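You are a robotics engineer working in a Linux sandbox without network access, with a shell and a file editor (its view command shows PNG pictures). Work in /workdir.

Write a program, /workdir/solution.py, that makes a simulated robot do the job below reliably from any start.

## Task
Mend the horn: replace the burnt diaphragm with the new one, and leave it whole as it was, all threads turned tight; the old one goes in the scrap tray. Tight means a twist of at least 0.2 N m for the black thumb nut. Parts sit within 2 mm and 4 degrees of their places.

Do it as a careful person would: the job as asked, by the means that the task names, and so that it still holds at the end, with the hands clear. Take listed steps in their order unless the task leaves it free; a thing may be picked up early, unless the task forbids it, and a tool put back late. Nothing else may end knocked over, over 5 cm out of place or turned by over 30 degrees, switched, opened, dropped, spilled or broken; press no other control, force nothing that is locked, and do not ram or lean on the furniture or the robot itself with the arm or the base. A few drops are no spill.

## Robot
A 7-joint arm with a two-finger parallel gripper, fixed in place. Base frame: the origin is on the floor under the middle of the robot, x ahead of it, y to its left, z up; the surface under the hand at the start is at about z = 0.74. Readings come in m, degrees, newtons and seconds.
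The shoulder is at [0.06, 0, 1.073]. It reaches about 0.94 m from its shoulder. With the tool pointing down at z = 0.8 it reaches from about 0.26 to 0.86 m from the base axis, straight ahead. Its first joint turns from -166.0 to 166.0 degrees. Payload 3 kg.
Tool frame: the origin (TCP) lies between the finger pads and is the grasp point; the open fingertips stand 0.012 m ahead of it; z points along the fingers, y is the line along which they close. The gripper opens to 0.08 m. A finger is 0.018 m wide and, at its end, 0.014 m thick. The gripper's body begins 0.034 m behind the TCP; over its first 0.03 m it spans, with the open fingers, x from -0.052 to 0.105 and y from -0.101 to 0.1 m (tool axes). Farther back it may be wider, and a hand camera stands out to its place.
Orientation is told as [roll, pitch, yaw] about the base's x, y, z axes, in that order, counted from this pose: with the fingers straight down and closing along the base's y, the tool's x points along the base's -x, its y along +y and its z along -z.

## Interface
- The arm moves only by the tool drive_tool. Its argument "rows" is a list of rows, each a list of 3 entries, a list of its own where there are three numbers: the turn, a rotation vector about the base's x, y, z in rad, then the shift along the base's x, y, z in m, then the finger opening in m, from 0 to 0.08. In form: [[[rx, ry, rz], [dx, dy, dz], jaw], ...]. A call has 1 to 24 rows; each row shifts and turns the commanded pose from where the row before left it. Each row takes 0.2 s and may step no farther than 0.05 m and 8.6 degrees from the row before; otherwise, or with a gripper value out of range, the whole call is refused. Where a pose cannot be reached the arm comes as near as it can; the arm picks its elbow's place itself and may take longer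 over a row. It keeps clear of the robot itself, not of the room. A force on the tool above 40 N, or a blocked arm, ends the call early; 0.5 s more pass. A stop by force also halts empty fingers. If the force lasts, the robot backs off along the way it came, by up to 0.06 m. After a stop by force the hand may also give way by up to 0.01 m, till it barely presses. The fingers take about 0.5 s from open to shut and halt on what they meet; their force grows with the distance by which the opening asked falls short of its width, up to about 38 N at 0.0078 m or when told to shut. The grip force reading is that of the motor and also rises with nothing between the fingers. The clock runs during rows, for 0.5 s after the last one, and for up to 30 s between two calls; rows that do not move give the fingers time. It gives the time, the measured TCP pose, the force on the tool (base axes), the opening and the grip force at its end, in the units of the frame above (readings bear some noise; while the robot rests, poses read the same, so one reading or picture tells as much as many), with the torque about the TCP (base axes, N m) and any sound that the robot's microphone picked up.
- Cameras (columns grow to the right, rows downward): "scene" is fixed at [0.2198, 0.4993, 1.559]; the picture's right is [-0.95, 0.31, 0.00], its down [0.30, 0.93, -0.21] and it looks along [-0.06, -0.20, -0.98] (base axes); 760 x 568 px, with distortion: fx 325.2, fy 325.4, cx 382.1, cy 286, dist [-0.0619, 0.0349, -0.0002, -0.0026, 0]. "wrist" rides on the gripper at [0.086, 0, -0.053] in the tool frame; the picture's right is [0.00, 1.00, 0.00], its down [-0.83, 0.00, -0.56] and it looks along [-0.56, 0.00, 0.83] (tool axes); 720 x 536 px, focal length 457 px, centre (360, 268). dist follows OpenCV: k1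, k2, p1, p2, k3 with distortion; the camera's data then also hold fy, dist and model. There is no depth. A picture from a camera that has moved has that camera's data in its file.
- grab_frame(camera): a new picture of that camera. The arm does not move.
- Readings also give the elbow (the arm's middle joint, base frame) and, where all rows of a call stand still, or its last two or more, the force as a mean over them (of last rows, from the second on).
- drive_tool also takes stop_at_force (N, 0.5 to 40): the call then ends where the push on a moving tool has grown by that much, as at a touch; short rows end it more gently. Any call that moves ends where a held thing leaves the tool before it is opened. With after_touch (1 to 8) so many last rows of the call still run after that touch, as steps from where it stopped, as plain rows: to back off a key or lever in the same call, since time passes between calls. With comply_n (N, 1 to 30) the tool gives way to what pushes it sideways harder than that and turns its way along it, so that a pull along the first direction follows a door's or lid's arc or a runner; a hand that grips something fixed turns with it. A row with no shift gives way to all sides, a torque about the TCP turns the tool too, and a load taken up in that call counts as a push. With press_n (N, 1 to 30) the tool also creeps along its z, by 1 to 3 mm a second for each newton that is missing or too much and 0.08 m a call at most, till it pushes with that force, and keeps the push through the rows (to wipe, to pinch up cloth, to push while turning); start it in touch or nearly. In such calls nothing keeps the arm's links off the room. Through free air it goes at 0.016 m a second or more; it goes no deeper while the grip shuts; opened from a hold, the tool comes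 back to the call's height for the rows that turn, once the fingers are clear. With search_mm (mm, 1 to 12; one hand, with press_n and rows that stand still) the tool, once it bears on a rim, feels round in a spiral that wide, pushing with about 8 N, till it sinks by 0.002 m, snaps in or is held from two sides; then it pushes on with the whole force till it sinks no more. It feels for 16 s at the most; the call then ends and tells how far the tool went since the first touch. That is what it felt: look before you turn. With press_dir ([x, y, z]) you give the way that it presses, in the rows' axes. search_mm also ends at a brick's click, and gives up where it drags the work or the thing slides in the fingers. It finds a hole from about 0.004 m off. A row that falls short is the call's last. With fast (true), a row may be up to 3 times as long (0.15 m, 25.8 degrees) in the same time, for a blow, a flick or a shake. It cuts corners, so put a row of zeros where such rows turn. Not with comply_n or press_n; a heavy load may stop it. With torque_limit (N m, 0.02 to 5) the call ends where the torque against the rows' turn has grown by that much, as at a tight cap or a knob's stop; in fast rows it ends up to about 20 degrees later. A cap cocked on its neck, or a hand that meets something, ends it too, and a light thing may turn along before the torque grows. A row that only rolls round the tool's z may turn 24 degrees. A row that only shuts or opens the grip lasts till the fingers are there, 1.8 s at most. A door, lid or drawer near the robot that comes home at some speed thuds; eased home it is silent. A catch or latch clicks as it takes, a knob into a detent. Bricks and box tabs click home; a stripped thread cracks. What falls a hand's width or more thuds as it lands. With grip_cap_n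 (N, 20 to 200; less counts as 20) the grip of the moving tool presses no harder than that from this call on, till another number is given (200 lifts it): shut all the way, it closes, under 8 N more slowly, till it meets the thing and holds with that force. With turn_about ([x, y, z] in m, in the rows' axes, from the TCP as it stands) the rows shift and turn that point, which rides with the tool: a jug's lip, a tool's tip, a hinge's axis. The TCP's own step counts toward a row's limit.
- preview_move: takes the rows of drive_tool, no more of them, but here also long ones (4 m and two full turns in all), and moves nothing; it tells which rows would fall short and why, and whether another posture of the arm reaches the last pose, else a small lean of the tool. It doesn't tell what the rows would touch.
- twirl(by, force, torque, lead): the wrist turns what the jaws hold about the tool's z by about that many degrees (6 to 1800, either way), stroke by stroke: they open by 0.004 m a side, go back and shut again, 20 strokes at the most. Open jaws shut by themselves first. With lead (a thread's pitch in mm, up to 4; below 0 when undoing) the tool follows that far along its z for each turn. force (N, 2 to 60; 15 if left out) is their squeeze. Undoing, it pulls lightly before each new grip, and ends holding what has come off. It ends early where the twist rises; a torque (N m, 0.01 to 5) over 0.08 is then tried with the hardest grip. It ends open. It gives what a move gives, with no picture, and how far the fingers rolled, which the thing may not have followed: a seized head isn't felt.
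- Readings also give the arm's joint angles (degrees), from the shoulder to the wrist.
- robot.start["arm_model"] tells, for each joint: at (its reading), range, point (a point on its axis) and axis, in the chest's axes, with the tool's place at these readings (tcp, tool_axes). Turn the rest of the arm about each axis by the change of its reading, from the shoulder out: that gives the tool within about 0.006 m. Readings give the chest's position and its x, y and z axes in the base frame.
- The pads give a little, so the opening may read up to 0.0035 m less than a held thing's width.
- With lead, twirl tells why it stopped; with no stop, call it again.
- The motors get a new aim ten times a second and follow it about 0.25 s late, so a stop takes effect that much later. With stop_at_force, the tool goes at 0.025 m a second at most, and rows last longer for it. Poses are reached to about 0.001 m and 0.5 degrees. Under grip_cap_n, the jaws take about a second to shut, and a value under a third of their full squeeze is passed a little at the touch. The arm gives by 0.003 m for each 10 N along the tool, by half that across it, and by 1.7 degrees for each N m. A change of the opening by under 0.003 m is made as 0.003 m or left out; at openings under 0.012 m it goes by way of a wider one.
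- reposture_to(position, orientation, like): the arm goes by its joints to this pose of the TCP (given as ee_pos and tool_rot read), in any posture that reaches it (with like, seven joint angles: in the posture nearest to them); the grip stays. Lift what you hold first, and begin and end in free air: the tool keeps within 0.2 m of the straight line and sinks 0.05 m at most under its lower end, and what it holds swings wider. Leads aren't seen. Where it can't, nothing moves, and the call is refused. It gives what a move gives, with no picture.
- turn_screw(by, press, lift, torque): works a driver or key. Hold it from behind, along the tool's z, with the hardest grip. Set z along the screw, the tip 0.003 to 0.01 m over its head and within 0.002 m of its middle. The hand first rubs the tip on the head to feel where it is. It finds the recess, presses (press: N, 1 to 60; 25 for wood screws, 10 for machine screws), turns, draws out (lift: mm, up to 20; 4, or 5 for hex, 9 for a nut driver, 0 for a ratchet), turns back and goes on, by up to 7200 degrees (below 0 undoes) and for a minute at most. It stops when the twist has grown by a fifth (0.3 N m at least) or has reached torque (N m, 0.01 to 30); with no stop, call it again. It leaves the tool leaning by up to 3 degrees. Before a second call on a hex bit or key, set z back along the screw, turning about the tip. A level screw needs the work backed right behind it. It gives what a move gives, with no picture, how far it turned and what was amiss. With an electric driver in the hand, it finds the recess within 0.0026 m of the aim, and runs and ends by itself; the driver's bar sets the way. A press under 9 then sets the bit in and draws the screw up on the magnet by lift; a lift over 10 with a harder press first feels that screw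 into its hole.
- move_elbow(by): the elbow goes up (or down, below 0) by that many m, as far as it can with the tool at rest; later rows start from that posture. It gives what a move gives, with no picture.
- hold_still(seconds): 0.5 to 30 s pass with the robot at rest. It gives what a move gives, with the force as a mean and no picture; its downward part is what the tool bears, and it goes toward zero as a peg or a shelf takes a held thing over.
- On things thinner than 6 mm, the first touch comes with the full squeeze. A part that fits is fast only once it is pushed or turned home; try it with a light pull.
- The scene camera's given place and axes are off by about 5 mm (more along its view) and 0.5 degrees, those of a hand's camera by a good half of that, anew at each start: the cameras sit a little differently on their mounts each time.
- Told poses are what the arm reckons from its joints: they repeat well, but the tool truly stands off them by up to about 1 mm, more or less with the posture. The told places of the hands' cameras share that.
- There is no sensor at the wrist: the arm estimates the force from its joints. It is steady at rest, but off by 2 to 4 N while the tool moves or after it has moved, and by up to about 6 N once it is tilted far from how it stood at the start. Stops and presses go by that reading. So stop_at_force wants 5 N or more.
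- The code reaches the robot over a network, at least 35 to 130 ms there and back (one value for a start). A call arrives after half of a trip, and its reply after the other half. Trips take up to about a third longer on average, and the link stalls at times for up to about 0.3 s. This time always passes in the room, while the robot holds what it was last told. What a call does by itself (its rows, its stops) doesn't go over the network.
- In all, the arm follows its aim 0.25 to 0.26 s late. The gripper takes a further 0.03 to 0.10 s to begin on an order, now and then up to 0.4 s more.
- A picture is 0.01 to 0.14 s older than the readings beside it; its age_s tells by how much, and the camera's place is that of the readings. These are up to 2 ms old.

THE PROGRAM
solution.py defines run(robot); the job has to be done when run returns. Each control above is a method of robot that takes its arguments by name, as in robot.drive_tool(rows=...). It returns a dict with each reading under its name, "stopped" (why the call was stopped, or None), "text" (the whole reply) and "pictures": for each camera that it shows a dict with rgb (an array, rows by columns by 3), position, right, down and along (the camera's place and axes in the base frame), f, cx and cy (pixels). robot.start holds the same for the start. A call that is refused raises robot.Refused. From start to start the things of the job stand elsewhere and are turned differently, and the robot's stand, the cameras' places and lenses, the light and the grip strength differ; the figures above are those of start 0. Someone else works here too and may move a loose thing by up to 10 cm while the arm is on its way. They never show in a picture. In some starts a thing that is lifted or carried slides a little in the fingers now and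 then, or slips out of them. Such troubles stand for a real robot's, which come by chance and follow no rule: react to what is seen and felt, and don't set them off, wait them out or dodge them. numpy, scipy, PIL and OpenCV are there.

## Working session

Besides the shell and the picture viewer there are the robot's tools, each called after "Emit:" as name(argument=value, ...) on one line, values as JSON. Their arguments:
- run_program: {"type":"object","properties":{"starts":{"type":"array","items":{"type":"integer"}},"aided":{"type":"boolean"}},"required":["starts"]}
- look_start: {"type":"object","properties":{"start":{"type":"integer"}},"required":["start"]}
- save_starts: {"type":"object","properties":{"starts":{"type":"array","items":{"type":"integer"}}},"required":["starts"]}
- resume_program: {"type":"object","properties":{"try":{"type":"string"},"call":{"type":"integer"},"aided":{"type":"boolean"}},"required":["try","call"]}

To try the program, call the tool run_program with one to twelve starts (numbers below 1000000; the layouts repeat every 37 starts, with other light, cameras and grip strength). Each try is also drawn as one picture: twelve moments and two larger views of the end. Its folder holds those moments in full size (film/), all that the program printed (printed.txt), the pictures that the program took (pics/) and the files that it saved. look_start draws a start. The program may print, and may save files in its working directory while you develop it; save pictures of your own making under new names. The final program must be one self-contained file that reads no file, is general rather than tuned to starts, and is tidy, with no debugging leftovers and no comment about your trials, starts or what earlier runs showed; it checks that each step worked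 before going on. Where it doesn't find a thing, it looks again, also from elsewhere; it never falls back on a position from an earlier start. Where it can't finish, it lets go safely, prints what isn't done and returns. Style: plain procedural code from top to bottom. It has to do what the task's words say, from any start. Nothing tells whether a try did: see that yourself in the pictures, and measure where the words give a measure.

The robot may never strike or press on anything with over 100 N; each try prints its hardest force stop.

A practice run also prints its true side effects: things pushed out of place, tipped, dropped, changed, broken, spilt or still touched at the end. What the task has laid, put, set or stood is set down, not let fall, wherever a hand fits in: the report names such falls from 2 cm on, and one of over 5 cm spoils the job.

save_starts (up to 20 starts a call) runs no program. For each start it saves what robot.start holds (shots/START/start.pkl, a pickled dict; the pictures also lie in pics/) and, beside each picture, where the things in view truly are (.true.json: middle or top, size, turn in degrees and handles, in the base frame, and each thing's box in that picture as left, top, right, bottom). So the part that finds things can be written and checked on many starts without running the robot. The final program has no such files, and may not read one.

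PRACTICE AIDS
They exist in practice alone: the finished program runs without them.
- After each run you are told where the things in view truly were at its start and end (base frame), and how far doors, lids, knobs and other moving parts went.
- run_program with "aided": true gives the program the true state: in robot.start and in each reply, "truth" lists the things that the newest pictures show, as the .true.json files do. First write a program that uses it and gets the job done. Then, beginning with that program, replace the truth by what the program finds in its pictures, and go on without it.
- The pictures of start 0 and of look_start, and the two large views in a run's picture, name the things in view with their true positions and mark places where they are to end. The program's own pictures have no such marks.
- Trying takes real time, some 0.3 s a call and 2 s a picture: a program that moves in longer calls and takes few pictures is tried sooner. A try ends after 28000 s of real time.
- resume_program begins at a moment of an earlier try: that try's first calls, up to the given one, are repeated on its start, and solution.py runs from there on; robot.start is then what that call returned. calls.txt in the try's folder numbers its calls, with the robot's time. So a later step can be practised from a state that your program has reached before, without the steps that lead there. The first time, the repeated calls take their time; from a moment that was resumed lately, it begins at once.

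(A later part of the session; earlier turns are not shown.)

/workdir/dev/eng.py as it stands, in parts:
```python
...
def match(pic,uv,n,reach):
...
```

```bash
cd /workdir; cat src/4_scene.py
```

```text
# ---------------------------------------------------------------- the horn, the bench and the tray

def horn_shape():
    """The horn with what is mounted on it."""
    if S.cover.mounted:
        shape, stud_foot = BODY + raised([COVER[0][:5] + ("t",), COVER[1]], S.cover.seat), COVER_TOP
    else:
        middle = raised(RING, S.new.seat) if S.old.mounted or S.new.mounted else BOSS
        shape, stud_foot = BODY + PLATE_RIM + middle, PLATE
    for nut, (x, y) in zip(S.nuts, STUDS):
        stud = [(x, y, 0.003, stud_foot, STUD_TOP - 0.001, "ts"), (x, y, 0.002, STUD_TOP, STUD_TOP, "t")]
        hole = [(x, y, 0.0037, COVER_TOP, COVER_TOP, "t")] * S.cover.mounted
        shape = shape + (raised(NUT, nut.seat) if nut.mounted else stud + hole)
    return shape


def seat_of(part):
    return S.horn_pos + S.horn_rot @ part.seat


def like_turn(rot, near):
    """Of the three like turns of a thing with three studs or holes, the one nearest to near."""
    return rot @ turn(120 * DEG * np.round(wrap(azimuth(near[:, 0]) - azimuth(rot[:, 0])) / (120 * DEG)) * UP)


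def search_horn(views, centre, span, cell, give):
    shape = horn_shape()
    fits = [fit(views, shape, pos, rot, give, pivot=COVER_TOP, reach=reach)
            for pos, rot in likely_poses(views, shape, centre, span, cell, 3) for reach in (10, 20)]
    return max([f for f in fits if f.score > 0.45 and f.count > 200], key=lambda f: f.score, default=None)


def horn_turn(view, pos, rot):
    """The horn's turn as its studs and nuts show it: rot, unless another fits clearly better."""
    shape = [c if c[0] or c[1] else c[:5] + ("",) for c in horn_shape()]
    give = [0.0005, 0.0005, 0, 0, 0, 1 * DEG]
    poses = [(pos, rot @ turn(angle * UP)) for angle in np.arange(-60, 60, 1.5) * DEG]
    other = max(best_fits([view], shape, poses, np.zeros((1, 3)), give, 0), key=lambda f: f.score)
    least = max(fit([view], shape, pos, rot, give, reach=4).score + 0.12, 0.38)
    note("  horn turn", other.score, least, other.count, azimuth((rot.T @ other.rot)[:, 0]) / DEG)
    return other.rot if other.count > 40 and other.score > least else rot


def see_horn(view):
    """Update the horn's pose from a close picture; if it has been moved, find it again."""
    give = [0.002, 0.002, 0.001, 0.2 * DEG, 0.2 * DEG, 2 * DEG]
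    found = fit([past_held(view)], horn_shape(), S.horn_pos, S.horn_rot, give, pivot=COVER_TOP)
    note("  horn", found.score, found.count, (found.pos + COVER_TOP * found.rot[:, 2] - COVER_TOP * UP - S.horn_pos) * 1e3)
    moved = found.score < 0.45
    for side in (0, 50, -40):
        if found is not None and found.score >= 0.45:
            break
        view = look_at(S.horn_pos + 0.06 * UP, 0.36, bearing(S.horn_pos) + side * DEG)
        found = search_horn([past_held(view)], S.horn_pos, 0.15, 0.0015, give)
    if found is None:
        raise Misfit("the horn is not to be seen")
    rot = found.rot if S.held is S.cover else horn_turn(past_held(view), found.pos, found.rot)
    before, S.horn_rot = S.horn_rot, like_turn(turn(azimuth(rot[:, 0]) * UP), S.horn_rot)
    S.horn_pos = at_height(found.pos + COVER_TOP * found.rot[:, 2], S.bench)
    if moved or before[:, 0] @ S.horn_rot[:, 0] < np.cos(6 * DEG):
        raise Misfit("the horn had to be looked for again")


def overview(angle, out=0.52):
    """A picture of the bench from high up, at this bearing and this far out."""
    travel(at_height(SHOULDER + out * heading(angle), S.bench + 0.39), angle, pitched(angle, 8 * DEG))
    return wrist_view()


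def find_horn():
    """Look with the hand where the fixed camera suggests the horn, else all round."""
    scene = make_view(S.robot.start["pictures"]["scene"])
    guesses = likely_poses([scene], horn_shape(), at_height(SHOULDER, S.bench), 0.9, 0.003, 2)
    angles = [bearing(pos) for pos, _ in guesses] + [a * DEG for a in (50, 85, 15, -20, -55, -90)]
    for angle in angles:
        found = search_horn([overview(angle)], at_height(SHOULDER + 0.65 * heading(angle), S.bench),
                            0.35, 0.002, [0.005, 0.005, 0.01, 0, 0, 5 * DEG])
        if found is not None:
            S.horn_pos, S.horn_rot = at_height(found.pos, S.bench), found.rot
            return
    raise Trouble("the horn was not found")


def calibrate():
    """Look at the horn from four sides and touch its peg: that gives its pose, the bench's height
    and how the hand's camera sits on its mount. Returns the pictures."""
    views, terms, places = [], [], []
    for side in (180, 100, 20, -60):
        view = look_at(S.horn_pos + 0.125 * UP, 0.17, bearing(S.horn_pos) + side * DEG)
        found = search_horn([view], S.horn_pos, 0.03, 0.0015, [0.01, 0.01, 0.01, 0, 0, 5 * DEG])
        note("  calibration view", found and found.score, found and found.pos)
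        if found is not None:
            views.append(view)
            terms.append(np.hstack([np.eye(3)[:, :2], -view.axes]))
            places.append(found.pos)
            rot = found.rot
    if len(views) < 3:
        raise Trouble("the horn is not where it was seen")
    guess = np.linalg.lstsq(np.vstack(terms), np.concatenate(np.array(places) - S.bench * UP), rcond=None)[0]
    peg = at_height(guess, S.bench + PEG_TOP + FINGERTIP)
    travel(peg + 0.025 * UP, bearing(peg), jaw=0.0)
    if not feel_to(peg - 0.02 * UP) or abs(S.pos[2] - peg[2]) > 0.015:
        raise Trouble("the cover's peg was not felt")
    higher = S.pos[2] - peg[2]
    S.bench += higher
    move(S.pos + 0.03 * UP)
    rough = np.concatenate([guess[2:] + higher * views[0].axes[2], np.zeros(3)])
    views = [corrected(view, rough) for view in views]
    found = fit(views, horn_shape(), at_height(guess, S.bench), rot, [0.003, 0.003, 0, 0, 0, 2 * DEG],
                [0.003] * 3 + [0.4 * DEG] * 3)
    note("calibrated", found.score, found.pos, (rough + found.camera) * 1e3)
    if found.score < 0.55:
        raise Trouble("the pictures of the horn do not agree")
    S.horn_pos, S.horn_rot, S.camera = found.pos, found.rot, S.camera + rough + found.camera
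    return [corrected(view, found.camera) for view in views]


def past_horn(view):
    """The view with the horn and the part in the hand masked out."""
    flare = np.vstack([rim(0.092, 0), rim(0.06, 0.05)])
    body = np.vstack([rim(0.064, 0.02), rim(0.064, PEG_TOP)])
    return hidden_by(past_held(view), [S.horn_pos + flare, S.horn_pos + body])


def map_bench(views):
    """Mark where the bench is bare, and where leaflets or the speaker beyond the tray stand up from it."""
    cell = 0.004
    grid = level_grid(S.horn_pos, 0.52, cell)
    ring = np.abs(apart(grid, S.horn_pos) - 0.13) < 0.035
    layers = []
    for view in views:
        colours, seen = from_above(past_horn(view), grid)
        red, green, blue = np.moveaxis(cv2.GaussianBlur(colours, (0, 0), 0.8), -1, 0)
        layers.append((np.stack([green, red - blue, green - (red + blue) / 2], -1),
                       ndimage.binary_erosion(seen, iterations=2)))
    usual = np.median(np.vstack([tones[seen & ring] for tones, seen in layers]), axis=0)
    bare, paper, wood = np.zeros((3, *ring.shape), bool)
    for tones, seen in layers:
        light, warm, tint = np.moveaxis(tones - usual, -1, 0)
        plain = (np.abs(warm) < 0.055) & (np.abs(tint) < 0.04) & (np.hypot(*np.gradient(light)) < 0.06)
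        labels, _ = ndimage.label(ndimage.binary_opening(seen & plain))
        bare |= np.isin(labels, labels[(ring | bare) & (labels > 0)])
        paper |= ndimage.binary_opening(seen & (light > 0.2) & (warm > 0.05) & (warm < 0.19))
        wood |= ndimage.binary_opening(seen & (light > 0.15) & (warm >= 0.19) & (tint > -0.04), iterations=2)
    S.grid, S.cell, S.bare = grid, cell, bare
    beside = ndimage.binary_dilation(bare, iterations=7) & ~ndimage.binary_dilation(bare)
    speaker = wood & (apart(grid, S.tray_pos) < apart(grid, S.horn_pos))
    S.tall = np.vstack([walls(grid[paper & ~wood & beside][::3], 0.16, 0.03),
                        walls(grid[speaker & beside][::2], 0.095, 0.03)])


def see_tray(view):
    """Update the tray's pose if the picture shows all of it."""
    grid = level_grid(at_height(S.horn_pos, S.bench), 0.5, 0.002)
    footprint = np.ones(grid.shape[:2], bool)
    for z in (0.0, TRAY_RIM):
        colours, seen = from_above(past_held(view), grid + z * UP)
        blue = ndimage.binary_opening(seen & (colours[..., 2] - colours[..., 0] > 0.45), iterations=2)
        labels, count = ndimage.label(blue)
        if count == 0:
            return False
        cells = np.argwhere(labels == np.bincount(labels[blue]).argmax())[:, ::-1]
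        footprint &= cv2.fillConvexPoly(np.zeros(blue.shape, np.uint8), cv2.convexHull(cells.astype(np.int32)), 1) > 0
    if footprint.sum() < 100:
        return False
    centre, sides, angle = cv2.minAreaRect(grid[footprint][:, :2].astype(np.float32))
    note("  tray", np.array(centre), np.array(sides), angle)
    if np.abs(np.sort(sides)[::-1] - TRAY_SIZE).max() > 0.012:
        return False
    S.tray_pos, S.tray_yaw = at_height(centre, S.bench), (angle + 90 * (sides[1] > sides[0])) * DEG
    return True


def find_tray():
    """Look for the tray where it was, then all round; returns the picture that shows it."""
    yaws = [] if S.tray_pos is None else [bearing(S.tray_pos) + side * DEG for side in (0, 50, -50)]
    for view in chain((look_at(S.tray_pos + 0.08 * heading(yaw), 0.46, yaw) for yaw in yaws),
                      (overview(bearing(S.horn_pos) + side * DEG) for side in (22, 0, 44, -22, -44))):
        if see_tray(view):
            return view
    raise Trouble("the scrap tray was not found")


def in_tray(point, margin=0.0):
    return S.tray_pos is not None and bool(np.all(
        np.abs(((point - S.tray_pos) @ turn(S.tray_yaw * UP))[:2]) < np.array(TRAY_SIZE) / 2 - margin))


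# ---------------------------------------------------------------- room for the hand

def loose_parts(but):
    return [p for p in S.parts if p is not but and p is not S.held and not p.mounted and p.pos is not None]


def walls(points, height, step):
    return np.vstack([points + z * UP for z in np.arange(height, 0, -step)])


def obstacles(part):
    """Points on the known things round about, but for this part."""
    horn = [(0, 0, 0.088, 0, 0.008), (0, 0, 0.07, 0, 0.02), (0, 0, 0.058, 0, PLATE)]
    horn += [(x, y, 0.003, PLATE, STUD_TOP) for x, y in STUDS]
    horn += [c[:5] for p in S.parts if p.mounted and p is not part for c in raised(p.shape, p.seat)]
    solids = [(S.horn_pos, S.horn_rot, c) for c in horn]
    solids += [(p.pos, p.rot, c[:5]) for p in loose_parts(part) for c in p.shape]
    points = [pos + walls(rim(radius, bottom, int(radius / 0.0015) + 6) + [x, y, 0], top - bottom, 0.01) @ rot.T
              for pos, rot, (x, y, radius, bottom, top) in solids if top > bottom]
    if S.tray_pos is not None:
        edge = rim(1, 0, 80)
        edge = edge / np.abs(edge).max(1, keepdims=True) * [TRAY_SIZE[0] / 2 - 0.003, TRAY_SIZE[1] / 2 - 0.003, 0]
        points.append(S.tray_pos + walls(edge, TRAY_RIM, 0.01) @ turn(S.tray_yaw * UP).T)
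    return np.vstack(points)


def hand_boxes(opening):
    """The hand as boxes (low corner, high corner) in the tool frame; the fingers come last."""
    half = opening / 2
    return np.array([[(-0.052, -0.101, -0.13), (0.052, 0.101, -0.034)],
                     [(0.0, -0.05, -0.11), (0.106, 0.05, -0.034)],
                     [(-0.09, -0.05, -0.28), (0.05, 0.05, -0.11)],
                     [(-0.011, half + 0.005, -0.034), (0.011, half + 0.03, -0.012)],
                     [(-0.011, -half - 0.03, -0.034), (0.011, -half - 0.005, -0.012)],
                     [(-0.009, half, -0.034), (0.009, half + 0.014, FINGERTIP)],
                     [(-0.009, -half - 0.014, -0.034), (0.009, -half, FINGERTIP)]])


def gaps(points, boxes):
    """Each box's distance from the nearest of the points; below zero if one is inside."""
    if len(points) == 0:
        return np.ones(len(boxes))
    out = np.maximum(boxes[:, None, 0] - points, points - boxes[:, None, 1])
    return (np.linalg.norm(np.maximum(out, 0), axis=2) + np.minimum(out.max(2), 0)).min(1)


def plan_hand(part, opening, options, sweep=None):
    """The best way for the hand among options (cost, floor, TCP, yaw, pitch), or None if none fits.

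    Lack of room adds to the cost, and so does being like a way that has failed. With sweep, the
    hand needs room to move by that much as well.
    """
    boxes, known, best = hand_boxes(opening), obstacles(part), None
    if sweep is not None:
        known = np.vstack([known - share * sweep for share in (0, 0.33, 0.67, 1)])
    for cost, floor, pos, yaw, pitch in sorted(options, key=lambda option: option[0]):
        if best is not None and cost > best.cost:
            break
        axes = tool_axes(yaw, pitched(yaw, pitch))
        if (pos + HAND_CORNERS @ axes.T)[:, 2].min() < floor[2] + 0.004:
            continue
        arm, plain_roll = arm_at(pos, axes), bearing(pos) - yaw
        if (arm.spare < 0.004 or arm.bend < 3 * DEG < abs(pitch)
                or not -195 * DEG < plain_roll + wrap(arm.roll - plain_roll) < 100 * DEG):
            continue
        rooms = []
        for points in (known, S.tall):
            points = points[(apart(points, pos) < 0.4) & (points[:, 2] > floor[2] + 0.003)]
            to_wrist = np.linalg.norm(points[:, None] - arm.points, axis=2).min(initial=1)
            rooms.append(np.append(gaps((points - pos) @ axes, boxes), to_wrist - WRIST_RADIUS))
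        cost += (np.maximum(1 - np.array(rooms) / 0.025, 0) ** 2).sum(1) @ [1.0, 0.7]
        cost += 3 * sum(apart(way.pos, pos) < 0.03 and abs(way.yaw - yaw) < 25 * DEG
                        and abs(way.pitch - pitch) < 15 * DEG for way in S.failed)
        if rooms[0].min() > 0.001 and (best is None or cost < best.cost):
            best = SimpleNamespace(cost=cost, floor=floor, pos=pos, yaw=yaw, pitch=pitch)
    return best


def free_spots(part):
    """Bare places for a part, away from the bench's edges and other things, each with a cost; the best first."""
    bare = S.bare.copy()
    for other in S.parts:
        for place in (other.spot, other.pos if other in loose_parts(part) else None):
            if other is not part and place is not None:
                far = apart(place, SHOULDER) > 0.78
                bare &= apart(S.grid, place) > (0.17 if far else other.radius)
    room = ndimage.distance_transform_edt(bare) * S.cell - part.radius
    to_horn, to_robot = apart(S.grid, S.horn_pos), apart(S.grid, SHOULDER)
    merit = 3 * np.minimum(room, 0.05) + 2 * np.minimum(to_horn, 0.19) - 0.25 * to_horn
    merit[(room < 0.012) | (to_horn < 0.1 + part.radius) | (to_robot < 0.36) | (to_robot > 0.76)] = 0
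    for point in S.tall[::30]:
        merit[apart(S.grid, point) < 0.12] *= 0.9
    spots = []
    for index in peaks(merit, 3, 12):
        point = at_height(S.grid[index], S.bench)
        straight = plan_hand(part, part.opening,
                             [(0, point, point + part.grip * UP, yaw, 0.0) for yaw in bearing(point) + SIDES[::2]])
        if straight is not None:
            spots.append((2 * straight.cost - 10 * merit[index], point))
    if not spots:
        raise Trouble(f"there is no free place for the {part.name}")
    return sorted(spots, key=lambda spot: spot[0])
```

```bash
cd /workdir; sed -n 1,330p src/5_parts.py
```

```text
# ---------------------------------------------------------------- finding loose parts

def full_shape(part):
    return part.shape + HOLES if part is S.cover else part.shape


def support_under(point):
    """The point of the horn's top, the tray's floor or the bench that lies under or over this one."""
    if apart(point, S.horn_pos) < 0.056:
        return at_height(point, S.bench + (COVER_TOP if S.cover.mounted else PLATE))
    return at_height(point, S.bench + TRAY_FLOOR * in_tray(point))


def past_others(view, part):
    """The view with the parts that are like this one masked out."""
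    poses = [(seat_of(other), S.horn_rot) if other.mounted else (other.pos, other.rot) for other in S.parts
             if other is not part and other.shape == part.shape and not other.lost]
    radius, bottom, top = part.shape[0][2:5]
    points = np.vstack([rim(radius + 0.001, bottom), rim(radius + 0.001, top)])
    return hidden_by(view, [pos + points @ rot.T for pos, rot in poses])


def looks_like(part, view, found):
    """Whether the colours are the part's: a diaphragm's ring is red, a nut darker than its ground."""
    def colours(points):
        pixels = project(view, points)
        return sample(view.log, pixels)[sample(view.clear, pixels) > 0]

    radius, bottom, top = part.shape[0][2:5]
    inside = colours(found.pos + np.vstack([rim(0.82 * radius, bottom), rim(0.82 * radius, top)]) @ found.rot.T)
    around = colours(found.pos + rim(2.2 * radius, 0))
    if min(len(inside), len(around)) < 6:
        return False
    red = np.percentile(inside[:, 0] - inside[:, 1], 60) > 0.2
    if part in S.nuts:
        return not red and np.percentile(inside[:, 1], 25) < np.percentile(around[:, 1], 75) - 0.1
    return red == (part is not S.cover)


def see_upright(part, view):
    """Update a standing part's pose if the picture shows it close to where it was."""
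    shape, view = full_shape(part), past_others(view, part)
    give = [0.003, 0.003, 0.0005, 0, 0, 3 * DEG * (part is S.cover)]
    starts = [(part.pos, part.rot)] + likely_poses([view], shape, part.pos, 0.02, 0.001, 3)
    found = max((fit([view], shape, pos, rot, give, reach=6) for pos, rot in starts), key=lambda f: f.score)
    note("  see", part.name, found.score, found.count, found.pos, looks_like(part, view, found))
    if found.score < 0.45 or found.count < 50 or not looks_like(part, view, found):
        return False
    part.pos, part.rot = found.pos, like_turn(found.rot, part.rot)
    return True


def all_turns(part, step):
    """Turns, about this far apart, in which the part may have come to lie."""
    tilts = np.arange(0, 31 * DEG if part is S.cover else 181 * DEG, step)
    return [turn(pitched(yaw, tilt)) for tilt in tilts
            for yaw in np.linspace(0, 2 * np.pi, int(2 * np.pi * np.sin(tilt) / step) + 1, endpoint=False)]


def find_lying(part, views, foot, turns, least, lifts=(0,)):
    """The part's best fit near foot, or lifted so far over it, in one of these turns; None if it is poor."""
    views = [past_others(view, part) for view in views]
    shifts = np.vstack([level_grid(lift * UP, 0.015, 0.0015).reshape(-1, 3) for lift in lifts])
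    fits = best_fits(views, part.shape, [(resting(part, foot, rot), rot) for rot in turns], shifts,
                     [0.002, 0.002, 0.002, 5 * DEG, 5 * DEG, 0], part.waist)
    for found in fits:
        gap = found.pos[2] + extent(part, found.rot)[0] - foot[2]
        found.score -= 40 * max(-gap - 0.0015, 0) + 15 * np.clip(gap - 0.001, 0, 0.006)
    fits = [f for f in fits if f.count > 50 * len(views) and any(looks_like(part, view, f) for view in views)]
    found = max(fits, key=lambda f: f.score, default=None)
    note("  lying", part.name, len(views), foot, found and found.score, found and found.pos, found and found.rot[:, 2])
    return found if found is not None and found.score > least else None


def see_part(part, view):
    """Update a loose part's pose from a close picture; tells whether it is still there."""
    if upright(part):
        return see_upright(part, view)
    found = find_lying(part, [view], foot_of(part), [part.rot], 0.45)
    if found is not None:
        part.pos, part.rot = found.pos, found.rot
    return found is not None


def sightings(part, view, centre, span):
    """Places within span of centre where the picture shows something like the part, each with a merit.

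    What stands out where the bench was bare has the greater merit.
    """
    cell, view, seen_at = 0.002, past_others(view, part), []
    for middle, reach in ((at_height(centre, S.bench), span), (support_under(S.horn_pos), 0.05)):
        grid = level_grid(middle, reach, cell)
        colours, seen = from_above(view, grid + 0.01 * UP)
        tone = colours[..., 0] * (part not in S.nuts) - colours[..., 1]
        near, wide = (ndimage.gaussian_filter(tone * seen, k * part.radius / cell)
                      / (ndimage.gaussian_filter(1.0 * seen, k * part.radius / cell) + 1e-6) for k in (0.5, 1.2))
        blobs = np.where(seen & (near - wide > 0.08), near - wide, 0)
        places = [grid[index] for index in peaks(blobs, 6, 8)]
        places += [pos for pos, _ in likely_poses([view], part.shape, middle, reach, cell, 4)]
        for foot in map(support_under, places):
            if abs(foot[2] - middle[2]) < 0.01 and 0.28 < apart(foot, SHOULDER) < 1.0:
                found = find_lying(part, [view], foot, all_turns(part, 30 * DEG), 0.35)
                if found is not None:
                    place = support_under(found.pos + part.waist * found.rot[:, 2])
                    bare = np.count_nonzero(S.bare[apart(S.grid, place) < 0.015]) * S.cell ** 2 / (np.pi * 0.015 ** 2)
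                    seen_at.append((found.score + 0.4 * (bare > 0.9), place))
    return seen_at


def inspect(part, foot):
    """Look at a place from three sides; if the part lies there, note how."""
    views = [look_at(foot + 0.01 * UP, 0.3, bearing(foot) + side * DEG) for side in (-70, 10, 90)]
    lifts = np.arange(0, 0.013 if foot[2] < S.bench + 0.05 else 0.034, 0.003)
    found = find_lying(part, views, foot, all_turns(part, 15 * DEG), 0.56, lifts)
    if found is None:
        return False
    part.pos, part.lost = found.pos, False
    if found.rot[2, 2] < np.cos(5 * DEG):
        part.rot = found.rot
    else:
        part.rot = turn(azimuth(part.rot[:, 0]) * UP)
        if abs(found.pos[2] - foot[2]) < 0.003:
            part.pos[2] = foot[2]
    return True


def search_views(part):
    """Pictures with the middle and span of what they show: round where the part was, then all over the bench."""
    if part.pos is not None:
        place = at_height(part.pos, S.bench)
        for side in (0, 80):
            yield look_at(place, 0.4, bearing(place) + side * DEG, 10 * DEG), place, 0.25
    for out in (0.52, 0.38):
        for side in (0, 22, -22, 44, -44):
            angle = bearing(S.horn_pos) + side * DEG
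            yield overview(angle, out), SHOULDER + (out + 0.15) * heading(angle), 0.35


def search_part(part, views=None):
    """Find a part that is lost, and how it lies; doubtful sightings are looked into last."""
    doubtful, checked = [], []

    def found_at(seen_at, most):
        most += len(checked)
        for _, place in sorted(seen_at, key=lambda sighting: -sighting[0]):
            if len(checked) < most and all(apart(place, other) > 0.012 for other in checked):
                checked.append(place)
                if inspect(part, place):
                    return True
        return False

    for view, centre, span in views or search_views(part):
        seen_at = sightings(part, view, centre, span)
        if found_at([sighting for sighting in seen_at if sighting[0] > 0.78], 3):
            return
        doubtful += seen_at
    if not found_at(doubtful, 12):
        raise Trouble(f"the {part.name} was not found")


def see_held(view):
    """Update the pose of the part in the hand, which may have slid down; tells whether it was seen."""
    part = S.held
    pos, rot = S.pos + S.axes @ S.held_pos, S.axes @ S.held_rot
    turns = [1.5 * DEG, 1.5 * DEG, 2 * DEG * (part is S.cover)]
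    found = fit([view], full_shape(part), pos, rot, [0.0015] * 3 + turns, pivot=part.waist)
    if found.score < 0.5:
        fits = [fit([view], full_shape(part), pos - slide * UP, rot, [0.0007, 0.0007, 0.002] + turns, pivot=part.waist)
                for slide in (0.003, 0.006, 0.009)]
        found = max([found] + fits, key=lambda f: f.score - 15 * abs(pos[2] - f.pos[2]))
    note("  held", part.name, found.score, found.count, (S.axes.T @ (found.pos - S.pos)) * 1e3, S.axes.T @ found.rot[:, 2] / DEG, azimuth((rot.T @ found.rot)[:, 0]) / DEG)
    if found.score > 0.35:
        S.held_pos, S.held_rot = S.axes.T @ (found.pos - S.pos), S.axes.T @ found.rot
    return found.score > 0.35


def check_fit(view):
    """Before a part is put on the horn: see that it sits well in the fingers, and where the horn is."""
    part = S.held
    deepest = part.grip + (0.009 if part is S.cover else 0.0045)
    if not see_held(view) or S.held_pos[2] > deepest or -S.held_rot[2, 2] < np.cos(5 * DEG):
        raise Misfit(f"the {part.name} has shifted in the fingers")
    see_horn(view)


# ---------------------------------------------------------------- picking and placing

def hold(part, pos, rot):
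    """Note that the shut fingers hold the part, which has this pose."""
    S.held, S.held_pos, S.held_rot = part, S.axes.T @ (pos - S.pos), S.axes.T @ rot
    S.held_pos[1] -= (S.held_pos + part.waist * S.held_rot[:, 2])[1]


def let_go():
    """Open a little, note where the part stays, and rise."""
    part, S.held = S.held, None
    part.pos, part.rot = S.pos + S.axes @ S.held_pos, S.axes @ S.held_rot
    if part.rot[2, 2] > np.cos(10 * DEG):
        part.rot = turn(azimuth(part.rot[:, 0]) * UP)
    else:
        part.lost = True
    set_jaw(part.width + 0.01)
    move(S.pos + 0.05 * UP)


def close_on(part, pos, yaw, lean, over):
    """Come down with open fingers from this far over a part, and shut them."""
    line_up(pos + over * UP, yaw, lean)
    lower_to(pos)
    line_up(pos, yaw, lean)
    drive([row(jaw=part.width + 0.003), row(jaw=0.0), row(jaw=0.0)])
    if abs(S.width - part.width + 0.001) > 0.003:
        set_jaw(part.opening)
        raise Trouble(f"the fingers missed the {part.name}")


def grip_point(part, yaw, pitch):
    """Where the TCP goes to take a part by its waist; a pitched hand takes it a little short."""
    foot = foot_of(part)
    height = max(foot[2] + part.grip - FINGERTIP + finger_depth(pitch), part.pos[2] + part.waist * part.rot[2, 2])
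    return at_height(foot, height) + 0.1 * part.width * np.clip(pitch / (10 * DEG), -1, 1) * heading(yaw)


def ways_to_grip(part):
    """Options for the hand; the nearer it lies along the part's axis, the cheaper."""
    foot, axis = foot_of(part), part.rot[:, 2]
    sides = SIDES
    if abs(axis[2]) < np.cos(8 * DEG):
        side = wrap(azimuth(axis) - bearing(foot) - 45 * DEG, 180 * DEG) + 45 * DEG
        sides = [s for s in side + np.array([0, -180, 180]) * DEG if -95 * DEG < s < 185 * DEG]
    for side in sides:
        yaw = bearing(foot) + side
        for pitch in PITCHES:
            off = abs(wrap(pitch - np.arctan2(axis @ heading(yaw), axis[2])))
            cost = 1.15 * off + 0.3 * (off > 1.5 * DEG) + 0.03 * abs(side - 10 * DEG)
            yield cost, foot, grip_point(part, yaw, pitch), yaw, pitch


def ways_to_draw(part):
    """Options for the shut fingers to press on the near side of a part's top."""
    foot = foot_of(part)
    for inside in (0.007, 0.004, 0.002):
        touch = at_height(foot, part.pos[2] + part.shape[0][4]) - (part.radius - inside) * heading(bearing(foot))
        for yaw in bearing(foot) + np.arange(-90, 201, 10) * DEG:
            for pitch in PITCHES[np.abs(PITCHES) > 10 * DEG]:
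                corner = tool_axes(yaw, pitched(yaw, pitch)) @ [-0.009 * np.sign(pitch), 0, FINGERTIP]
                yield abs(pitch) - 100 * inside, foot, touch - corner, yaw, pitch


def draw_out(part):
    """With the fingertips, draw a part that cannot be gripped to where it can."""
    start, choices = part.pos, []
    for side in np.array([0, 40, -40, 80, -80]) * DEG:
        shift = -0.055 * heading(bearing(start) + side)
        part.pos = start + shift
        grip = plan_hand(part, part.opening, ways_to_grip(part))
        if grip is not None and apart(part.pos, S.horn_pos) > 0.09 + part.radius:
            choices.append((grip.cost + abs(side), shift))
    part.pos = start
    for _, shift in sorted(choices, key=lambda choice: choice[0]):
        way = plan_hand(part, 0.0, ways_to_draw(part), shift)
        if way is not None:
            break
    else:
        part.lost = True
        raise Trouble(f"the hand cannot get at the {part.name}")
    note(" draw", part.name, part.pos, shift, (way.yaw - bearing(part.pos)) / DEG, way.pitch / DEG, way.cost)
    S.failed.append(way)
    lean = pitched(way.yaw, way.pitch)
    travel(way.pos + 0.04 * UP, way.yaw, lean, 0.06)
    part.lost = not see_part(part, wrist_view())
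    if not part.lost and apart(part.pos, start) < 0.006:
        pos = way.pos + part.pos - start
        set_jaw(0.0)
        line_up(pos + 0.012 * UP, way.yaw, lean)
        if not feel_to(pos - 0.004 * UP, 5) or S.pos[2] > pos[2] + 0.004:
            raise Trouble(f"the fingertips did not come down on the {part.name}")
        note("  touch", (S.pos - pos) * 1e3)
        drive([row(shift=-0.0045 * UP), row()])
        drive([row(shift=shift / 11)] * 11, stop_at_force=20)
        part.pos, part.lost = part.pos + at_height(S.pos - pos, 0), True
        move(S.pos + 0.03 * UP)
    S.failed.pop()


def pick_up(part):
    """Look at a part from close by, grip it and lift it free."""
    for _ in range(6):
        if part.lost:
            search_part(part)
        if part.mounted:
            part.pos, part.rot = seat_of(part), S.horn_rot
        way = plan_hand(part, part.opening, ways_to_grip(part))
        if way is None:
            draw_out(part)
            continue
        note(" pick", part.name, part.pos, part.rot[:, 2], (way.yaw - bearing(part.pos)) / DEG, way.pitch / DEG, way.cost)
        S.failed.append(way)
        lean = pitched(way.yaw, way.pitch)
        travel(way.pos + 0.05 * UP, way.yaw, lean, part.opening)
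        raise_elbow()
        view = wrist_view()
        S.failed.pop()
        if part.mounted:
            see_horn(view)
            part.pos, part.rot = seat_of(part), S.horn_rot
        part.lost = not (see_part(part, view) or part.mounted)
        if not part.lost and apart(foot_of(part), way.floor) < 0.008:
            break
    else:
        raise Trouble(f"the {part.name} does not stay where it was seen")
    S.failed.append(way)
    pos = grip_point(part, way.yaw, way.pitch)
    close_on(part, pos, way.yaw, lean, part.pos[2] + extent(part, part.rot)[1] + 0.019 - pos[2])
    S.failed.pop()
    hold(part, part.pos, part.rot)
    if feel_to(pos + (0.036 if part.mounted else 0.012) * UP, 15):
        move(pos)
        let_go()
        raise Trouble(f"the {part.name} does not come free")
    part.mounted = False


def held_pitch():
    """The hand's pitch at which the part in it is upright."""
    return np.arctan2(S.held_rot[0, 2], -S.held_rot[2, 2])


def pose_to_put(point, yaw, tilt=0.0):
    """The tool's position and lean, at this yaw, with which the part in it rests on point, tilted so."""
```

```bash
cd /workdir; sed -n 331,600p src/5_parts.py; cat src/6_main.py
```

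```text
    lean = swing(tool_axes(yaw, NO_LEAN) @ S.held_rot[:, 2], turn(pitched(yaw, tilt)) @ UP)
    axes = tool_axes(yaw, lean)
    return resting(S.held, point, axes @ S.held_rot) - axes @ S.held_pos, lean


def ways_down(spots):
    """Options for the hand to set its part down; the more upright the part, the cheaper."""
    best = held_pitch()
    pitches = [best] if abs(best) < 20 * DEG else [p for p in [best, *PITCHES[::2]] if p * best > 0]
    for cost, point in spots:
        for yaw in bearing(point) + SIDES:
            for pitch in pitches:
                axes = tool_axes(yaw, pitched(yaw, pitch))
                pos = resting(S.held, point, axes @ S.held_rot) - axes @ S.held_pos
                pos[2] = max(pos[2], point[2] + finger_depth(pitch))
                yield (cost + 3 * abs(pitch - best) + 0.03 * abs(yaw - bearing(point)) + 0.03 * abs(yaw - S.yaw),
                       point, pos, yaw, pitch)


def carry_over(point, yaw, tilt=0.0):
    """Bring the part in the hand over a place; returns a picture from there."""
    pos, lean = pose_to_put(point, yaw, tilt)
    travel(pos + 0.05 * UP, yaw, lean)
    raise_elbow()
    return wrist_view()


def set_down(spots):
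    """Set the part in the hand down at one of these places, as upright as the hand can."""
    part = S.held
    way = plan_hand(part, part.width + 0.01, ways_down(spots))
    if way is None:
        raise Trouble(f"the hand has no room to set the {part.name} down")
    tilt = way.pitch - held_pitch()
    note(" set down", part.name, way.floor, (way.yaw - bearing(way.floor)) / DEG, way.pitch / DEG, tilt / DEG, way.cost)
    S.failed.append(way)
    doubt = 0.007 if see_held(carry_over(way.floor, way.yaw, tilt)) else 0.013
    pos, lean = pose_to_put(way.floor, way.yaw, tilt)
    line_up(pos + 0.03 * UP, way.yaw, lean)
    touched = feel_to(pos - 0.008 * UP)
    note("  touch", touched, (S.pos - pos) * 1e3)
    if not touched or S.pos[2] > max(pos[2], way.pos[2]) + doubt:
        S.bare &= apart(S.grid, way.floor) > part.radius
        raise Trouble(f"the {part.name} did not come to rest on its place")
    S.failed.pop()
    let_go()
    part.pos, part.spot = resting(part, way.floor, part.rot), way.floor
    part.lost = part.lost or not see_part(part, wrist_view())


def park(part):
    """Stand a part upright on a free place of the bench; one that has tumbled takes more than one grip."""
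    for _ in range(6):
        if S.held is not part:
            pick_up(part)
        set_down(free_spots(part))
        if part.lost:
            search_part(part)
        if upright(part):
            return
    raise Trouble(f"the {part.name} does not stay upright")


def scrap(part):
    """Lay a part in the scrap tray, unless it is there, and see that it lies inside."""
    if part.lost:
        search_part(part)
    if part.mounted or S.held is part or not in_tray(foot_of(part), 0.01):
        if S.held is not part:
            pick_up(part)
        if abs(held_pitch()) > 25 * DEG:
            park(part)
            pick_up(part)
        find_tray()
        set_down([(0.0, S.tray_pos + TRAY_FLOOR * UP)])
    view = find_tray()
    part.lost = not any(merit > 0.5 and in_tray(place, 0.01) for merit, place in sightings(part, view, S.tray_pos, 0.09))
    if part.lost:
        raise Trouble(f"the {part.name} is not in the tray")


def take_upright(part):
    """Have a part in the hand with its axis along the tool's, by a second grip if need be."""
    for _ in range(4):
        if S.held is not part:
            pick_up(part)
        if -S.held_rot[2, 2] > np.cos(3 * DEG):
            return
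        S.bare &= apart(S.grid, S.pos) > 0.02
        park(part)
    raise Trouble(f"the {part.name} cannot be gripped from straight above")


def slide_home(pos, slack):
    """Lower the part in the hand to pos, feeling for the way in if it bears on a rim."""
    feel_to(pos - 0.005 * UP)
    note("  first touch", (S.pos - pos) * 1e3)
    if S.pos[2] > pos[2] + slack:
        drive([row()] * 24, press_n=8, search_mm=4)
        note("searched", (S.pos - pos) * 1e3)
    if S.pos[2] > pos[2] + slack:
        raise Trouble(f"the {S.held.name} does not go on")
    if S.pos[2] < pos[2] - 0.003:
        raise Misfit(f"the {S.held.name} went past its place")


def mount(part):
    """Put the new diaphragm on its boss, or the cover over the studs."""
    if part.mounted:
        return
    take_upright(part)

    def yaw_to_fit():
        seat, horn_yaw = seat_of(part), azimuth(S.horn_rot[:, 0])
        if part is not S.cover:
            return bearing(seat) + wrap(horn_yaw - bearing(seat), 60 * DEG)
        side = wrap(horn_yaw - azimuth((DOWN @ S.held_rot)[:, 0]) - bearing(seat) - 45 * DEG)
        return bearing(seat) + 45 * DEG + (side if abs(side) < 130 * DEG else wrap(side, 120 * DEG))

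    check_fit(carry_over(seat_of(part) + 0.012 * UP, yaw_to_fit()))
    yaw = S.yaw + wrap(yaw_to_fit() - S.yaw, 60 * DEG)
    pos, lean = pose_to_put(seat_of(part), yaw)
    line_up(pos + (STUD_TOP - PLATE + 0.003 if part is S.cover else 0.011) * UP, yaw, lean)
    slide_home(pos, 0.002)
    let_go()
    view = wrist_view()
    found = fit([view], part.shape, seat_of(part), np.eye(3), [0.002, 0.002, 0.002, 2 * DEG, 2 * DEG, 0])
    note("mounted", part.name, found.score, (found.pos - seat_of(part)) * 1e3, found.rot[:, 2] / DEG)
    if found.score < 0.4 or np.linalg.norm(found.pos - seat_of(part)) > 0.002 or found.rot[2, 2] < np.cos(2.5 * DEG):
        part.lost = True
        raise Trouble(f"the {part.name} does not sit on its place")
    part.mounted, part.spot = True, None
    see_horn(view)


# ---------------------------------------------------------------- threads

def wind(way, lean, angle=180, jaw=0.0, step=22.5):
    """Rows that roll the tool about its own axis; way 1 undoes and -1 does up."""
    return [row(-tool_axes(0, lean)[:, 2] * way * step * DEG, jaw=jaw)] * round(angle / step)


def stroke(way, lean, rise, new_grip=True):
    """Turn the nut half a turn, after taking a new grip that much higher."""
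    rows = [row(shift=rise * UP)]
    if new_grip:
        rows += [row(jaw=0.036)] + wind(-way, lean, jaw=0.036) + [row(jaw=0.029), row(jaw=0.0)]
    stopped = drive(rows + wind(way, lean) + [row(jaw=0.0)])
    if stopped or not 0.021 < S.width < 0.028:
        raise Trouble(f"the nut could not be turned: {stopped}")


def comes_along(pull):
    """Pull on the nut lightly; it follows if it is not on its thread."""
    before = S.pos[2]
    drive([row(shift=pull * UP), row()])
    note("  pull", (S.pos[2] - before) * 1e3)
    return S.pos[2] - before > pull / 2


def nut_height(nut, view):
    """How far over its seat the picture shows a nut on its stud."""
    fits = [fit([view], NUT, seat_of(nut) + z * UP, np.eye(3), [0.0003, 0.0003, 0.002, 0, 0, 0], reach=5)
            for z in (0, 0.003, 0.006)]
    found = max(fits, key=lambda f: f.score)
    note("  nut height", found.score, (found.pos - seat_of(nut)) * 1e3)
    return found.pos[2] - seat_of(nut)[2] if found.score > 0.35 else 0.0


def grip_on_stud(nut, side):
    """Grip a nut that is on its stud; returns the tool's lean."""
    pos = seat_of(nut) + nut.grip * UP
    yaw, lean = bearing(pos) + side * DEG, lean_to_reach(pos)
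    travel(pos + 0.05 * UP, yaw, lean, nut.opening)
    raise_elbow()
    view = wrist_view()
    see_horn(view)
    nut.pos = seat_of(nut) + max(nut_height(nut, view), 0) * UP
    try:
        close_on(nut, nut.pos + nut.grip * UP, yaw, lean, 0.017)
    except Trouble:
        nut.mounted, nut.lost = False, True
        raise
    return lean


def on_stud(nut):
    """Whether a nut is on its stud; one that is lost is looked for first."""
    if nut.lost:
        search_part(nut)
        nut.mounted = upright(nut) and np.linalg.norm((nut.pos - seat_of(nut)) * [1, 1, 0.3]) < 0.004
    return nut.mounted


def take_off(nut):
    """Undo a nut and park it."""
    if on_stud(nut):
        lean = grip_on_stud(nut, -45)
        rise = 0.0
        for count in range(2 * HALF_TURNS):
            stroke(1, lean, rise, count > 0)
            if comes_along(0.003):
                break
            rise = THREAD_PITCH / 2 * (count < HALF_TURNS) - 0.003
        else:
            raise Trouble("a nut does not come off its thread")
        note("off after", count + 1)
        nut.mounted = False
        hold(nut, S.pos + nut.grip * S.axes[:, 2], S.axes @ DOWN)
        if feel_to(S.pos + 0.012 * UP, 15):
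            raise Trouble("a nut catches on its stud")
    park(nut)


def start_thread(nut):
    """Set a nut on its stud and turn it until the thread holds it; returns the tool's lean."""
    take_upright(nut)
    top = seat_of(nut) + (STUD_TOP - COVER_TOP) * UP
    yaw, lean = bearing(top) + 135 * DEG, lean_to_reach(top + nut.grip * UP)
    travel(top + (nut.grip + 0.04) * UP, yaw, lean)
    raise_elbow()
    check_fit(wrist_view())
    pos = seat_of(nut) + (STUD_TOP - COVER_TOP) * UP - tool_axes(yaw, lean) @ S.held_pos
    line_up(pos + 0.004 * UP, yaw, lean)
    slide_home(pos - 0.003 * UP, 0.0015)
    rise = -0.0012
    for count in range(5):
        stroke(-1, lean, rise, count > 0)
        if not comes_along(0.003):
            S.held, nut.mounted, nut.spot = None, True, None
            return lean
        rise = -0.003
    raise Trouble("a nut does not take its thread")


def leave_nut(nut):
    set_jaw(nut.opening)
    move(S.pos + 0.05 * UP)


def put_on(nut):
    """Screw a nut down until its twist has been felt twice, then turn it as hard as the fingers can."""
    if not on_stud(nut):
        lean = start_thread(nut)
        rise = 0.0012 - 0.003
        for _ in range(HALF_TURNS - 4):
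            stroke(-1, lean, rise - THREAD_PITCH / 2)
            rise = 0.0
        leave_nut(nut)
    felt = 0
    for _ in range(7):
        grip_on_stud(nut, 135)
        reading = take_reading(S.robot.twirl(by=720, lead=THREAD_PITCH * 1000, force=20, torque=TIGHT))
        note("twirl", reading.get("fingers rolled"), reading)
        leave_nut(nut)
        felt += "torque asked" in (reading["stopped"] or "")
        if felt == 2:
            break
    if not felt:
        take_off(nut)
        raise Trouble("a nut did not get tight")
    lean = grip_on_stud(nut, 45)
    for _ in range(6):
        drive(wind(-1, lean, 6, step=2) + [row()] * 2)
        note("  tighten", S.reading["ft_torque"][2])
    leave_nut(nut)
    if nut_height(nut, wrist_view()) > 0.002:
        raise Trouble("a nut is not all the way down")


# ---------------------------------------------------------------- the job

def survey():
    """Find the horn, the bare bench, the tray and the new diaphragm."""
    set_jaw(0.0)
    find_horn()
    close_views = calibrate()
    wide_views = [overview(bearing(S.horn_pos) + side * DEG) for side in (-22, 2, 26)]
    if not any(see_tray(view) for view in wide_views[::-1]):
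        find_tray()
    map_bench(wide_views + close_views)
    search_part(S.new, chain([(view, S.horn_pos, 0.45) for view in wide_views], search_views(S.new)))
    S.tall = S.tall[apart(S.tall, S.new.pos) > S.new.radius + 0.005]   # its pale dome is no leaflet
    S.cover.spot = free_spots(S.cover)[0][1]
    note("survey", S.tray_pos, S.new.pos, S.cover.spot)


def back_off():
    """After a step went wrong: free the fingers of anything fixed, and rise."""
    if S.held is None and S.jaw == 0.0 and S.width > 0.005:
        set_jaw(min(S.width + 0.01, 0.08))
    drive(path_to(at_height(S.pos, max(S.pos[2], S.bench + TRAVEL)), S.yaw, S.lean, 0.03) + [row()])
    raise_elbow()
    if abs(S.reading["joint angles"][2]) > 45:
        drive([row(shift=0.04 * UP)] * 4)
        yaw = bearing(S.pos) / DEG
        pos = at_height(SHOULDER + 0.55 * heading(yaw * DEG), S.bench + 0.4)
        take_reading(S.robot.reposture_to(position=list(pos), orientation=[0, 0, yaw], like=[yaw, 0, 0, 110, 0, 70, 0]))


def begin_afresh():
    """Set down the part in the hand, to be gripped anew, and look at the horn with the hand empty."""
    part = S.held
    park(part)
    part.lost = True
    see_horn(look_at(S.horn_pos + COVER_TOP * UP, 0.2, bearing(S.horn_pos)))


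def attempt(step, *arguments):
    """Do a step, beginning it anew when something goes wrong; every third time at least with a new grip."""
    misfit = False
    for failures in range(9):
        try:
            if failures:
                back_off()
            if S.held is not None and (misfit or failures % 3 == 2):
                begin_afresh()
            return step(*arguments)
        except (Trouble, S.robot.Refused) as trouble:
            misfit = isinstance(trouble, Misfit)
            print(f"Setback: {trouble}.")
            note(" TROUBLE", trouble)
    raise Trouble("a step keeps failing")


def withdraw():
    """Set down whatever is in the hand and take the hand away."""
    back_off()
    if S.held is not None:
        park(S.held)
    move(at_height(S.pos, max(S.pos[2], S.bench + 0.3)))


def run(robot):
    vars(S).update(robot=robot, held=None, camera=np.zeros(6), bench=0.74, jaw=0.08, tray_pos=None, failed=[])
    S.nuts = [new_part("thumb nut", NUT + COLLAR, 0.026, 0.0106, 0.015, 0.04, (x, y, COVER_TOP)) for x, y in STUDS]
    S.cover = new_part("cover", COVER, 0.017, 0.033, 0.037, 0.04, (0, 0, PLATE))
    S.old = new_part("burnt diaphragm", RING + DOME, 0.058, 0.006, 0.014, 0.076, (0, 0, PLATE))
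    S.new = new_part("new diaphragm", RING + DOME, 0.058, 0.006, 0.014, 0.076, (0, 0, PLATE))
    S.new.mounted, S.new.lost = False, True
    S.parts = S.nuts + [S.cover, S.old, S.new]
    take_reading(robot.start)
    hook(robot)

    steps = [("look the bench over", survey)]
    steps += [(f"undo nut {i + 1}", take_off, nut) for i, nut in enumerate(S.nuts)]
    steps += [("lift the cover off", park, S.cover), ("scrap the burnt diaphragm", scrap, S.old),
              ("seat the new diaphragm", mount, S.new), ("put the cover back", mount, S.cover)]
    steps += [(f"tighten nut {i + 1}", put_on, nut) for i, nut in enumerate(S.nuts)]
    steps += [("see that the burnt diaphragm is still in the tray", scrap, S.old)]
    try:
        while steps:
            note("==", steps[0][0], S.reading["time"])
            attempt(*steps[0][1:])
            steps.pop(0)
        print("The horn is mended.")
    except (Trouble, robot.Refused):
        print("Not done: " + "; ".join(step[0] for step in steps) + ".")
    try:
        attempt(withdraw)
    except (Trouble, robot.Refused):
        print("The hand could not be taken clear.")
```

```bash
cd /workdir; grep -n -B12 -A10 'passed its limit' runs/032_start215/log.txt | cut -c1-220
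```

```text
423-   drive 3 {} t514.3 p[0.6508, 0.4293, 0.8704] r[-0.3, 0.1, 46.0] F[0.7, 0.7, -0.2] T[-0.2, -0.08, 0.11] w0.0403 g0 J[43, 45, -10, 80, 8, 54, -14]  
424-   drive 11 {'stop_at_force': 9} t517.1 p[0.6509, 0.4296, 0.8274] r[-0.3, 0.1, 46.1] F[-0.1, 1.6, 1.3] T[-0.36, 0.01, 0.14] w0.0403 g0 J[43, 50, -9, 79, 9, 50, -14]  
425-    PIC 32 held None
426-      truth horn[0.507, 0.568, 0.802] y-3 t0; diap[0.508, 0.569, 0.841] y-73 t0; cove[0.651, 0.429, 0.762] y-48 t0; nut[0.347, 0.465, 0.748] y104 t0; nut[0.539, 0.389, 0.748] y45 t0; nut[0.271, 0.477, 0.748] y104 t0;
427-  see cover 0.8168 410 [0.6513, 0.429, 0.7408] True
428-   drive 2 {} t518.1 p[0.6514, 0.4282, 0.8027] r[0.2, 0.0, 46.0] F[-0.2, 0.8, -0.8] T[-0.05, -0.09, 0.01] w0.0403 g0 J[42, 52, -8, 79, 9, 48, -15]  
429-   drive 2 {} t519.1 p[0.6512, 0.4298, 0.8027] r[0.2, 0.0, 46.1] F[-0.3, 0.4, -0.8] T[-0.13, -0.16, 0.0] w0.0403 g0 J[42, 52, -8, 79, 9, 49, -14]  
430-   drive 2 {} t520.1 p[0.6519, 0.4291, 0.8026] r[0.2, 0.0, 46.1] F[-0.5, 0.4, -0.8] T[-0.12, -0.2, 0.09] w0.0403 g0 J[42, 52, -8, 79, 9, 49, -15]  
431-   drive 2 {} t521.0 p[0.6503, 0.4291, 0.8027] r[-0.3, 0.0, 46.1] F[-0.1, 0.1, -0.8] T[-0.13, -0.16, 0.08] w0.0403 g0 J[43, 52, -9, 79, 9, 48, -14]  
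432-   drive 2 {} t522.0 p[0.6512, 0.4294, 0.8027] r[-0.3, 0.0, 45.5] F[-0.3, -0.2, 0.0] T[-0.02, -0.17, -0.03] w0.0403 g0 J[43, 52, -9, 79, 9, 48, -14]  
433-   drive 7 {'stop_at_force': 9} t523.9 p[0.6518, 0.4287, 0.7773] r[-0.3, 0.0, 45.6] F[0.2, 0.2, 1.3] T[-0.12, -0.17, 0.1] w0.0403 g0 J[42, 55, -8, 78, 9, 47, -14]  
434-   drive 2 {} t524.9 p[0.6513, 0.429, 0.7777] r[0.2, 0.0, 46.1] F[0.5, 0.2, 0.7] T[-0.12, -0.15, 0.03] w0.0403 g0 J[42, 55, -8, 78, 9, 47, -15]  
435:   drive 3 {} t526.0 p[0.6513, 0.4289, 0.7778] r[0.2, -0.1, 46.1] F[-0.7, 0.9, 1.5] T[-0.1, -0.21, 0.1] w0.0166 g51 J[42, 55, -8, 78, 9, 47, -15] stopped in row 2: the force on the tool passed its limit at 40 N (the 
436-   drive 5 {'stop_at_force': 15} t527.6 p[0.6517, 0.4288, 0.7894] r[0.2, 0.0, 46.1] F[-0.2, 0.6, -2.1] T[-0.22, -0.13, -0.14] w0.0166 g51 J[42, 54, -8, 78, 9, 48, -14]  
437-   drive 6 {} t529.3 p[0.6517, 0.4287, 0.9255] r[0.2, 0.0, 46.1] F[0.3, 1.3, -0.6] T[-0.14, -0.06, -0.01] w0.0163 g51 J[42, 41, -8, 79, 6, 59, -13]  
438-   drive 8 {} t531.5 p[0.5068, 0.5691, 0.9317] r[0.4, -0.1, 91.4] F[1.1, 1.0, -1.6] T[-0.13, -0.01, 0.08] w0.0163 g51 J[51, 39, 0, 81, 0, 59, -39]  
439-    PIC 33 held cover
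440-      truth horn[0.507, 0.568, 0.802] y-3 t0; diap[0.508, 0.569, 0.841] y-73 t0; cove[0.507, 0.568, 0.916] y-3 t0; nut[0.347, 0.465, 0.748] y104 t0; nut[0.539, 0.389, 0.748] y45 t0; nut[0.271, 0.477, 0.748] y104 t0; 
441-  held cover 0.839 297 [0.2352, -0.2824, 37.0131] [0.0556, 0.1743, -57.2955] -0.2262
442-  horn 0.9373 167 [-0.0217, 0.3102, 0.335]
443-   drive 2 {} t532.6 p[0.5073, 0.5689, 0.9032] r[0.0, 0.3, 92.4] F[-0.2, 0.3, -2.5] T[-0.25, -0.16, -0.04] w0.0163 g51 J[51, 41, 0, 82, 0, 56, -40]  
444-   drive 2 {} t533.6 p[0.5076, 0.5689, 0.9039] r[0.4, -0.1, 91.9] F[0.1, 0.9, -2.8] T[-0.18, -0.2, 0.11] w0.0163 g52 J[51, 41, 0, 82, 0, 56, -40]  
445-   drive 2 {} t534.5 p[0.5074, 0.5693, 0.904] r[-0.4, -0.1, 91.9] F[0.0, 0.9, -2.0] T[-0.14, -0.1, -0.05] w0.0163 g51 J[51, 41, 0, 82, 0, 55, -39]  
```

```bash
cd /workdir; cat dev/x4.py; cat > src/final.py <<'E'
import re
s=''.join(open('/workdir/src/'+f).read().rstrip('\n')+'\n\n\n' for f in '1_head.py 2_motion.py 3_vision.py 4_scene.py 5_parts.py 6_main.py'.split()).rstrip('\n')+'\n'
s=''.join(l for l in s.splitlines(True) if not re.match(r'\s*(note|hook)\(',l))
open('/workdir/dev/final_solution.py','w').write(s)
E
python3 src/final.py; python3 -m py_compile dev/final_solution.py; python3 -m pyflakes dev/final_solution.py; awk 'length>120{print FILENAME": "FNR": "length}' dev/final_solution.py; wc dev/final_solution.py; grep -n 'note\|hook\|open(' dev/final_solution.py
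```

```text
def experiment():
    rng=np.random.default_rng(int(abs(S.pos.sum()*1e4+S.robot.start['pictures']['wrist']['rgb'].sum()))); D.left=5; D.last=None
    def fault(kw):
        rows=kw['rows']
        if S.held is None or len(kw)>1 or len(rows)<4 or D.left<=0 or abs(held_pitch())>40*DEG: return kw
        if any(r[2]>0 for r in rows) or sum(np.linalg.norm(r[1]) for r in rows)<0.04: return kw
        if rng.random()>(0.16 if S.held in S.nuts else 0.25): return kw
        k=rng.integers(1,len(rows)-1); D.left-=1
        rows=[list(r) for r in rows[:min(k+2,22)]]
        for r in rows[k:]: r[2]=S.held.width+0.012
        note(' FAULT',S.held.name,k,len(kw['rows']))
        return dict(rows=rows+[row(jaw=S.held.width+0.012),row(jaw=0.0)])
    D.fault=fault
    return False
dev/final_solution.py: 1231: 121
 1504  9250 67961 dev/final_solution.py
941:    """Look at a place from three sides; if the part lies there, note how."""
1024:    """Open a little, note where the part stays, and rise."""
python3.13: No module named pyflakes
```

```bash
cd /workdir; cat > dev/lint.py <<'E'
import ast,sys,builtins,collections
src=open(sys.argv[1]).read(); t=ast.parse(src)
loads=collections.Counter(n.id for n in ast.walk(t) if isinstance(n,ast.Name) and isinstance(n.ctx,ast.Load))
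top=set()
for n in t.body:
    if isinstance(n,(ast.FunctionDef,ast.ClassDef)): top.add(n.name)
    elif isinstance(n,ast.Assign):
        for x in n.targets:
            for y in ast.walk(x):
                if isinstance(y,ast.Name): top.add(y.id)
    elif isinstance(n,(ast.Import,ast.ImportFrom)):
        for a in n.names: top.add(a.asname or a.name)
print('unused top',[k for k in top if not loads[k]])
for f in t.body:
    if isinstance(f,ast.FunctionDef):
        st={n.id for n in ast.walk(f) if isinstance(n,ast.Name) and isinstance(n.ctx,ast.Store)}|{a.arg for a in ast.walk(f) if isinstance(a,ast.arg)}|{n.name for n in ast.walk(f) if isinstance(n,(ast.FunctionDef,ast.ExceptHandler)) and n is not f and n.name}
        ld={n.id for n in ast.walk(f) if isinstance(n,ast.Name) and isinstance(n.ctx,ast.Load)}
        if st-ld-{'_'}: print(f.name,'unused',st-ld-{'_'})
        un=ld-st-top-set(dir(builtins))
        if un: print(f.name,'undefined',un)
        if st&top: print(f.name,'shadows',st&top)
        if not ast.get_docstring(f) and f.end_lineno-f.lineno>5: print('no doc',f.name,f.end_lineno-f.lineno)
at=collections.Counter((n.attr,type(n.ctx).__name__) for n in ast.walk(t) if isinstance(n,ast.Attribute) and isinstance(n.value,ast.Name) and n.value.id=='S')
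print('S stored never read',[a for a,c in at if c=='Store' and (a,'Load') not in at])
E
python3 dev/lint.py dev/final_solution.py; sed -n 1231p dev/final_solution.py
```

```text
unused top ['run']
no doc take_reading 11
no doc project 10
no doc run 26
S stored never read []
    part.lost = not any(merit > 0.5 and in_tray(place, 0.01) for merit, place in sightings(part, view, S.tray_pos, 0.09))
```

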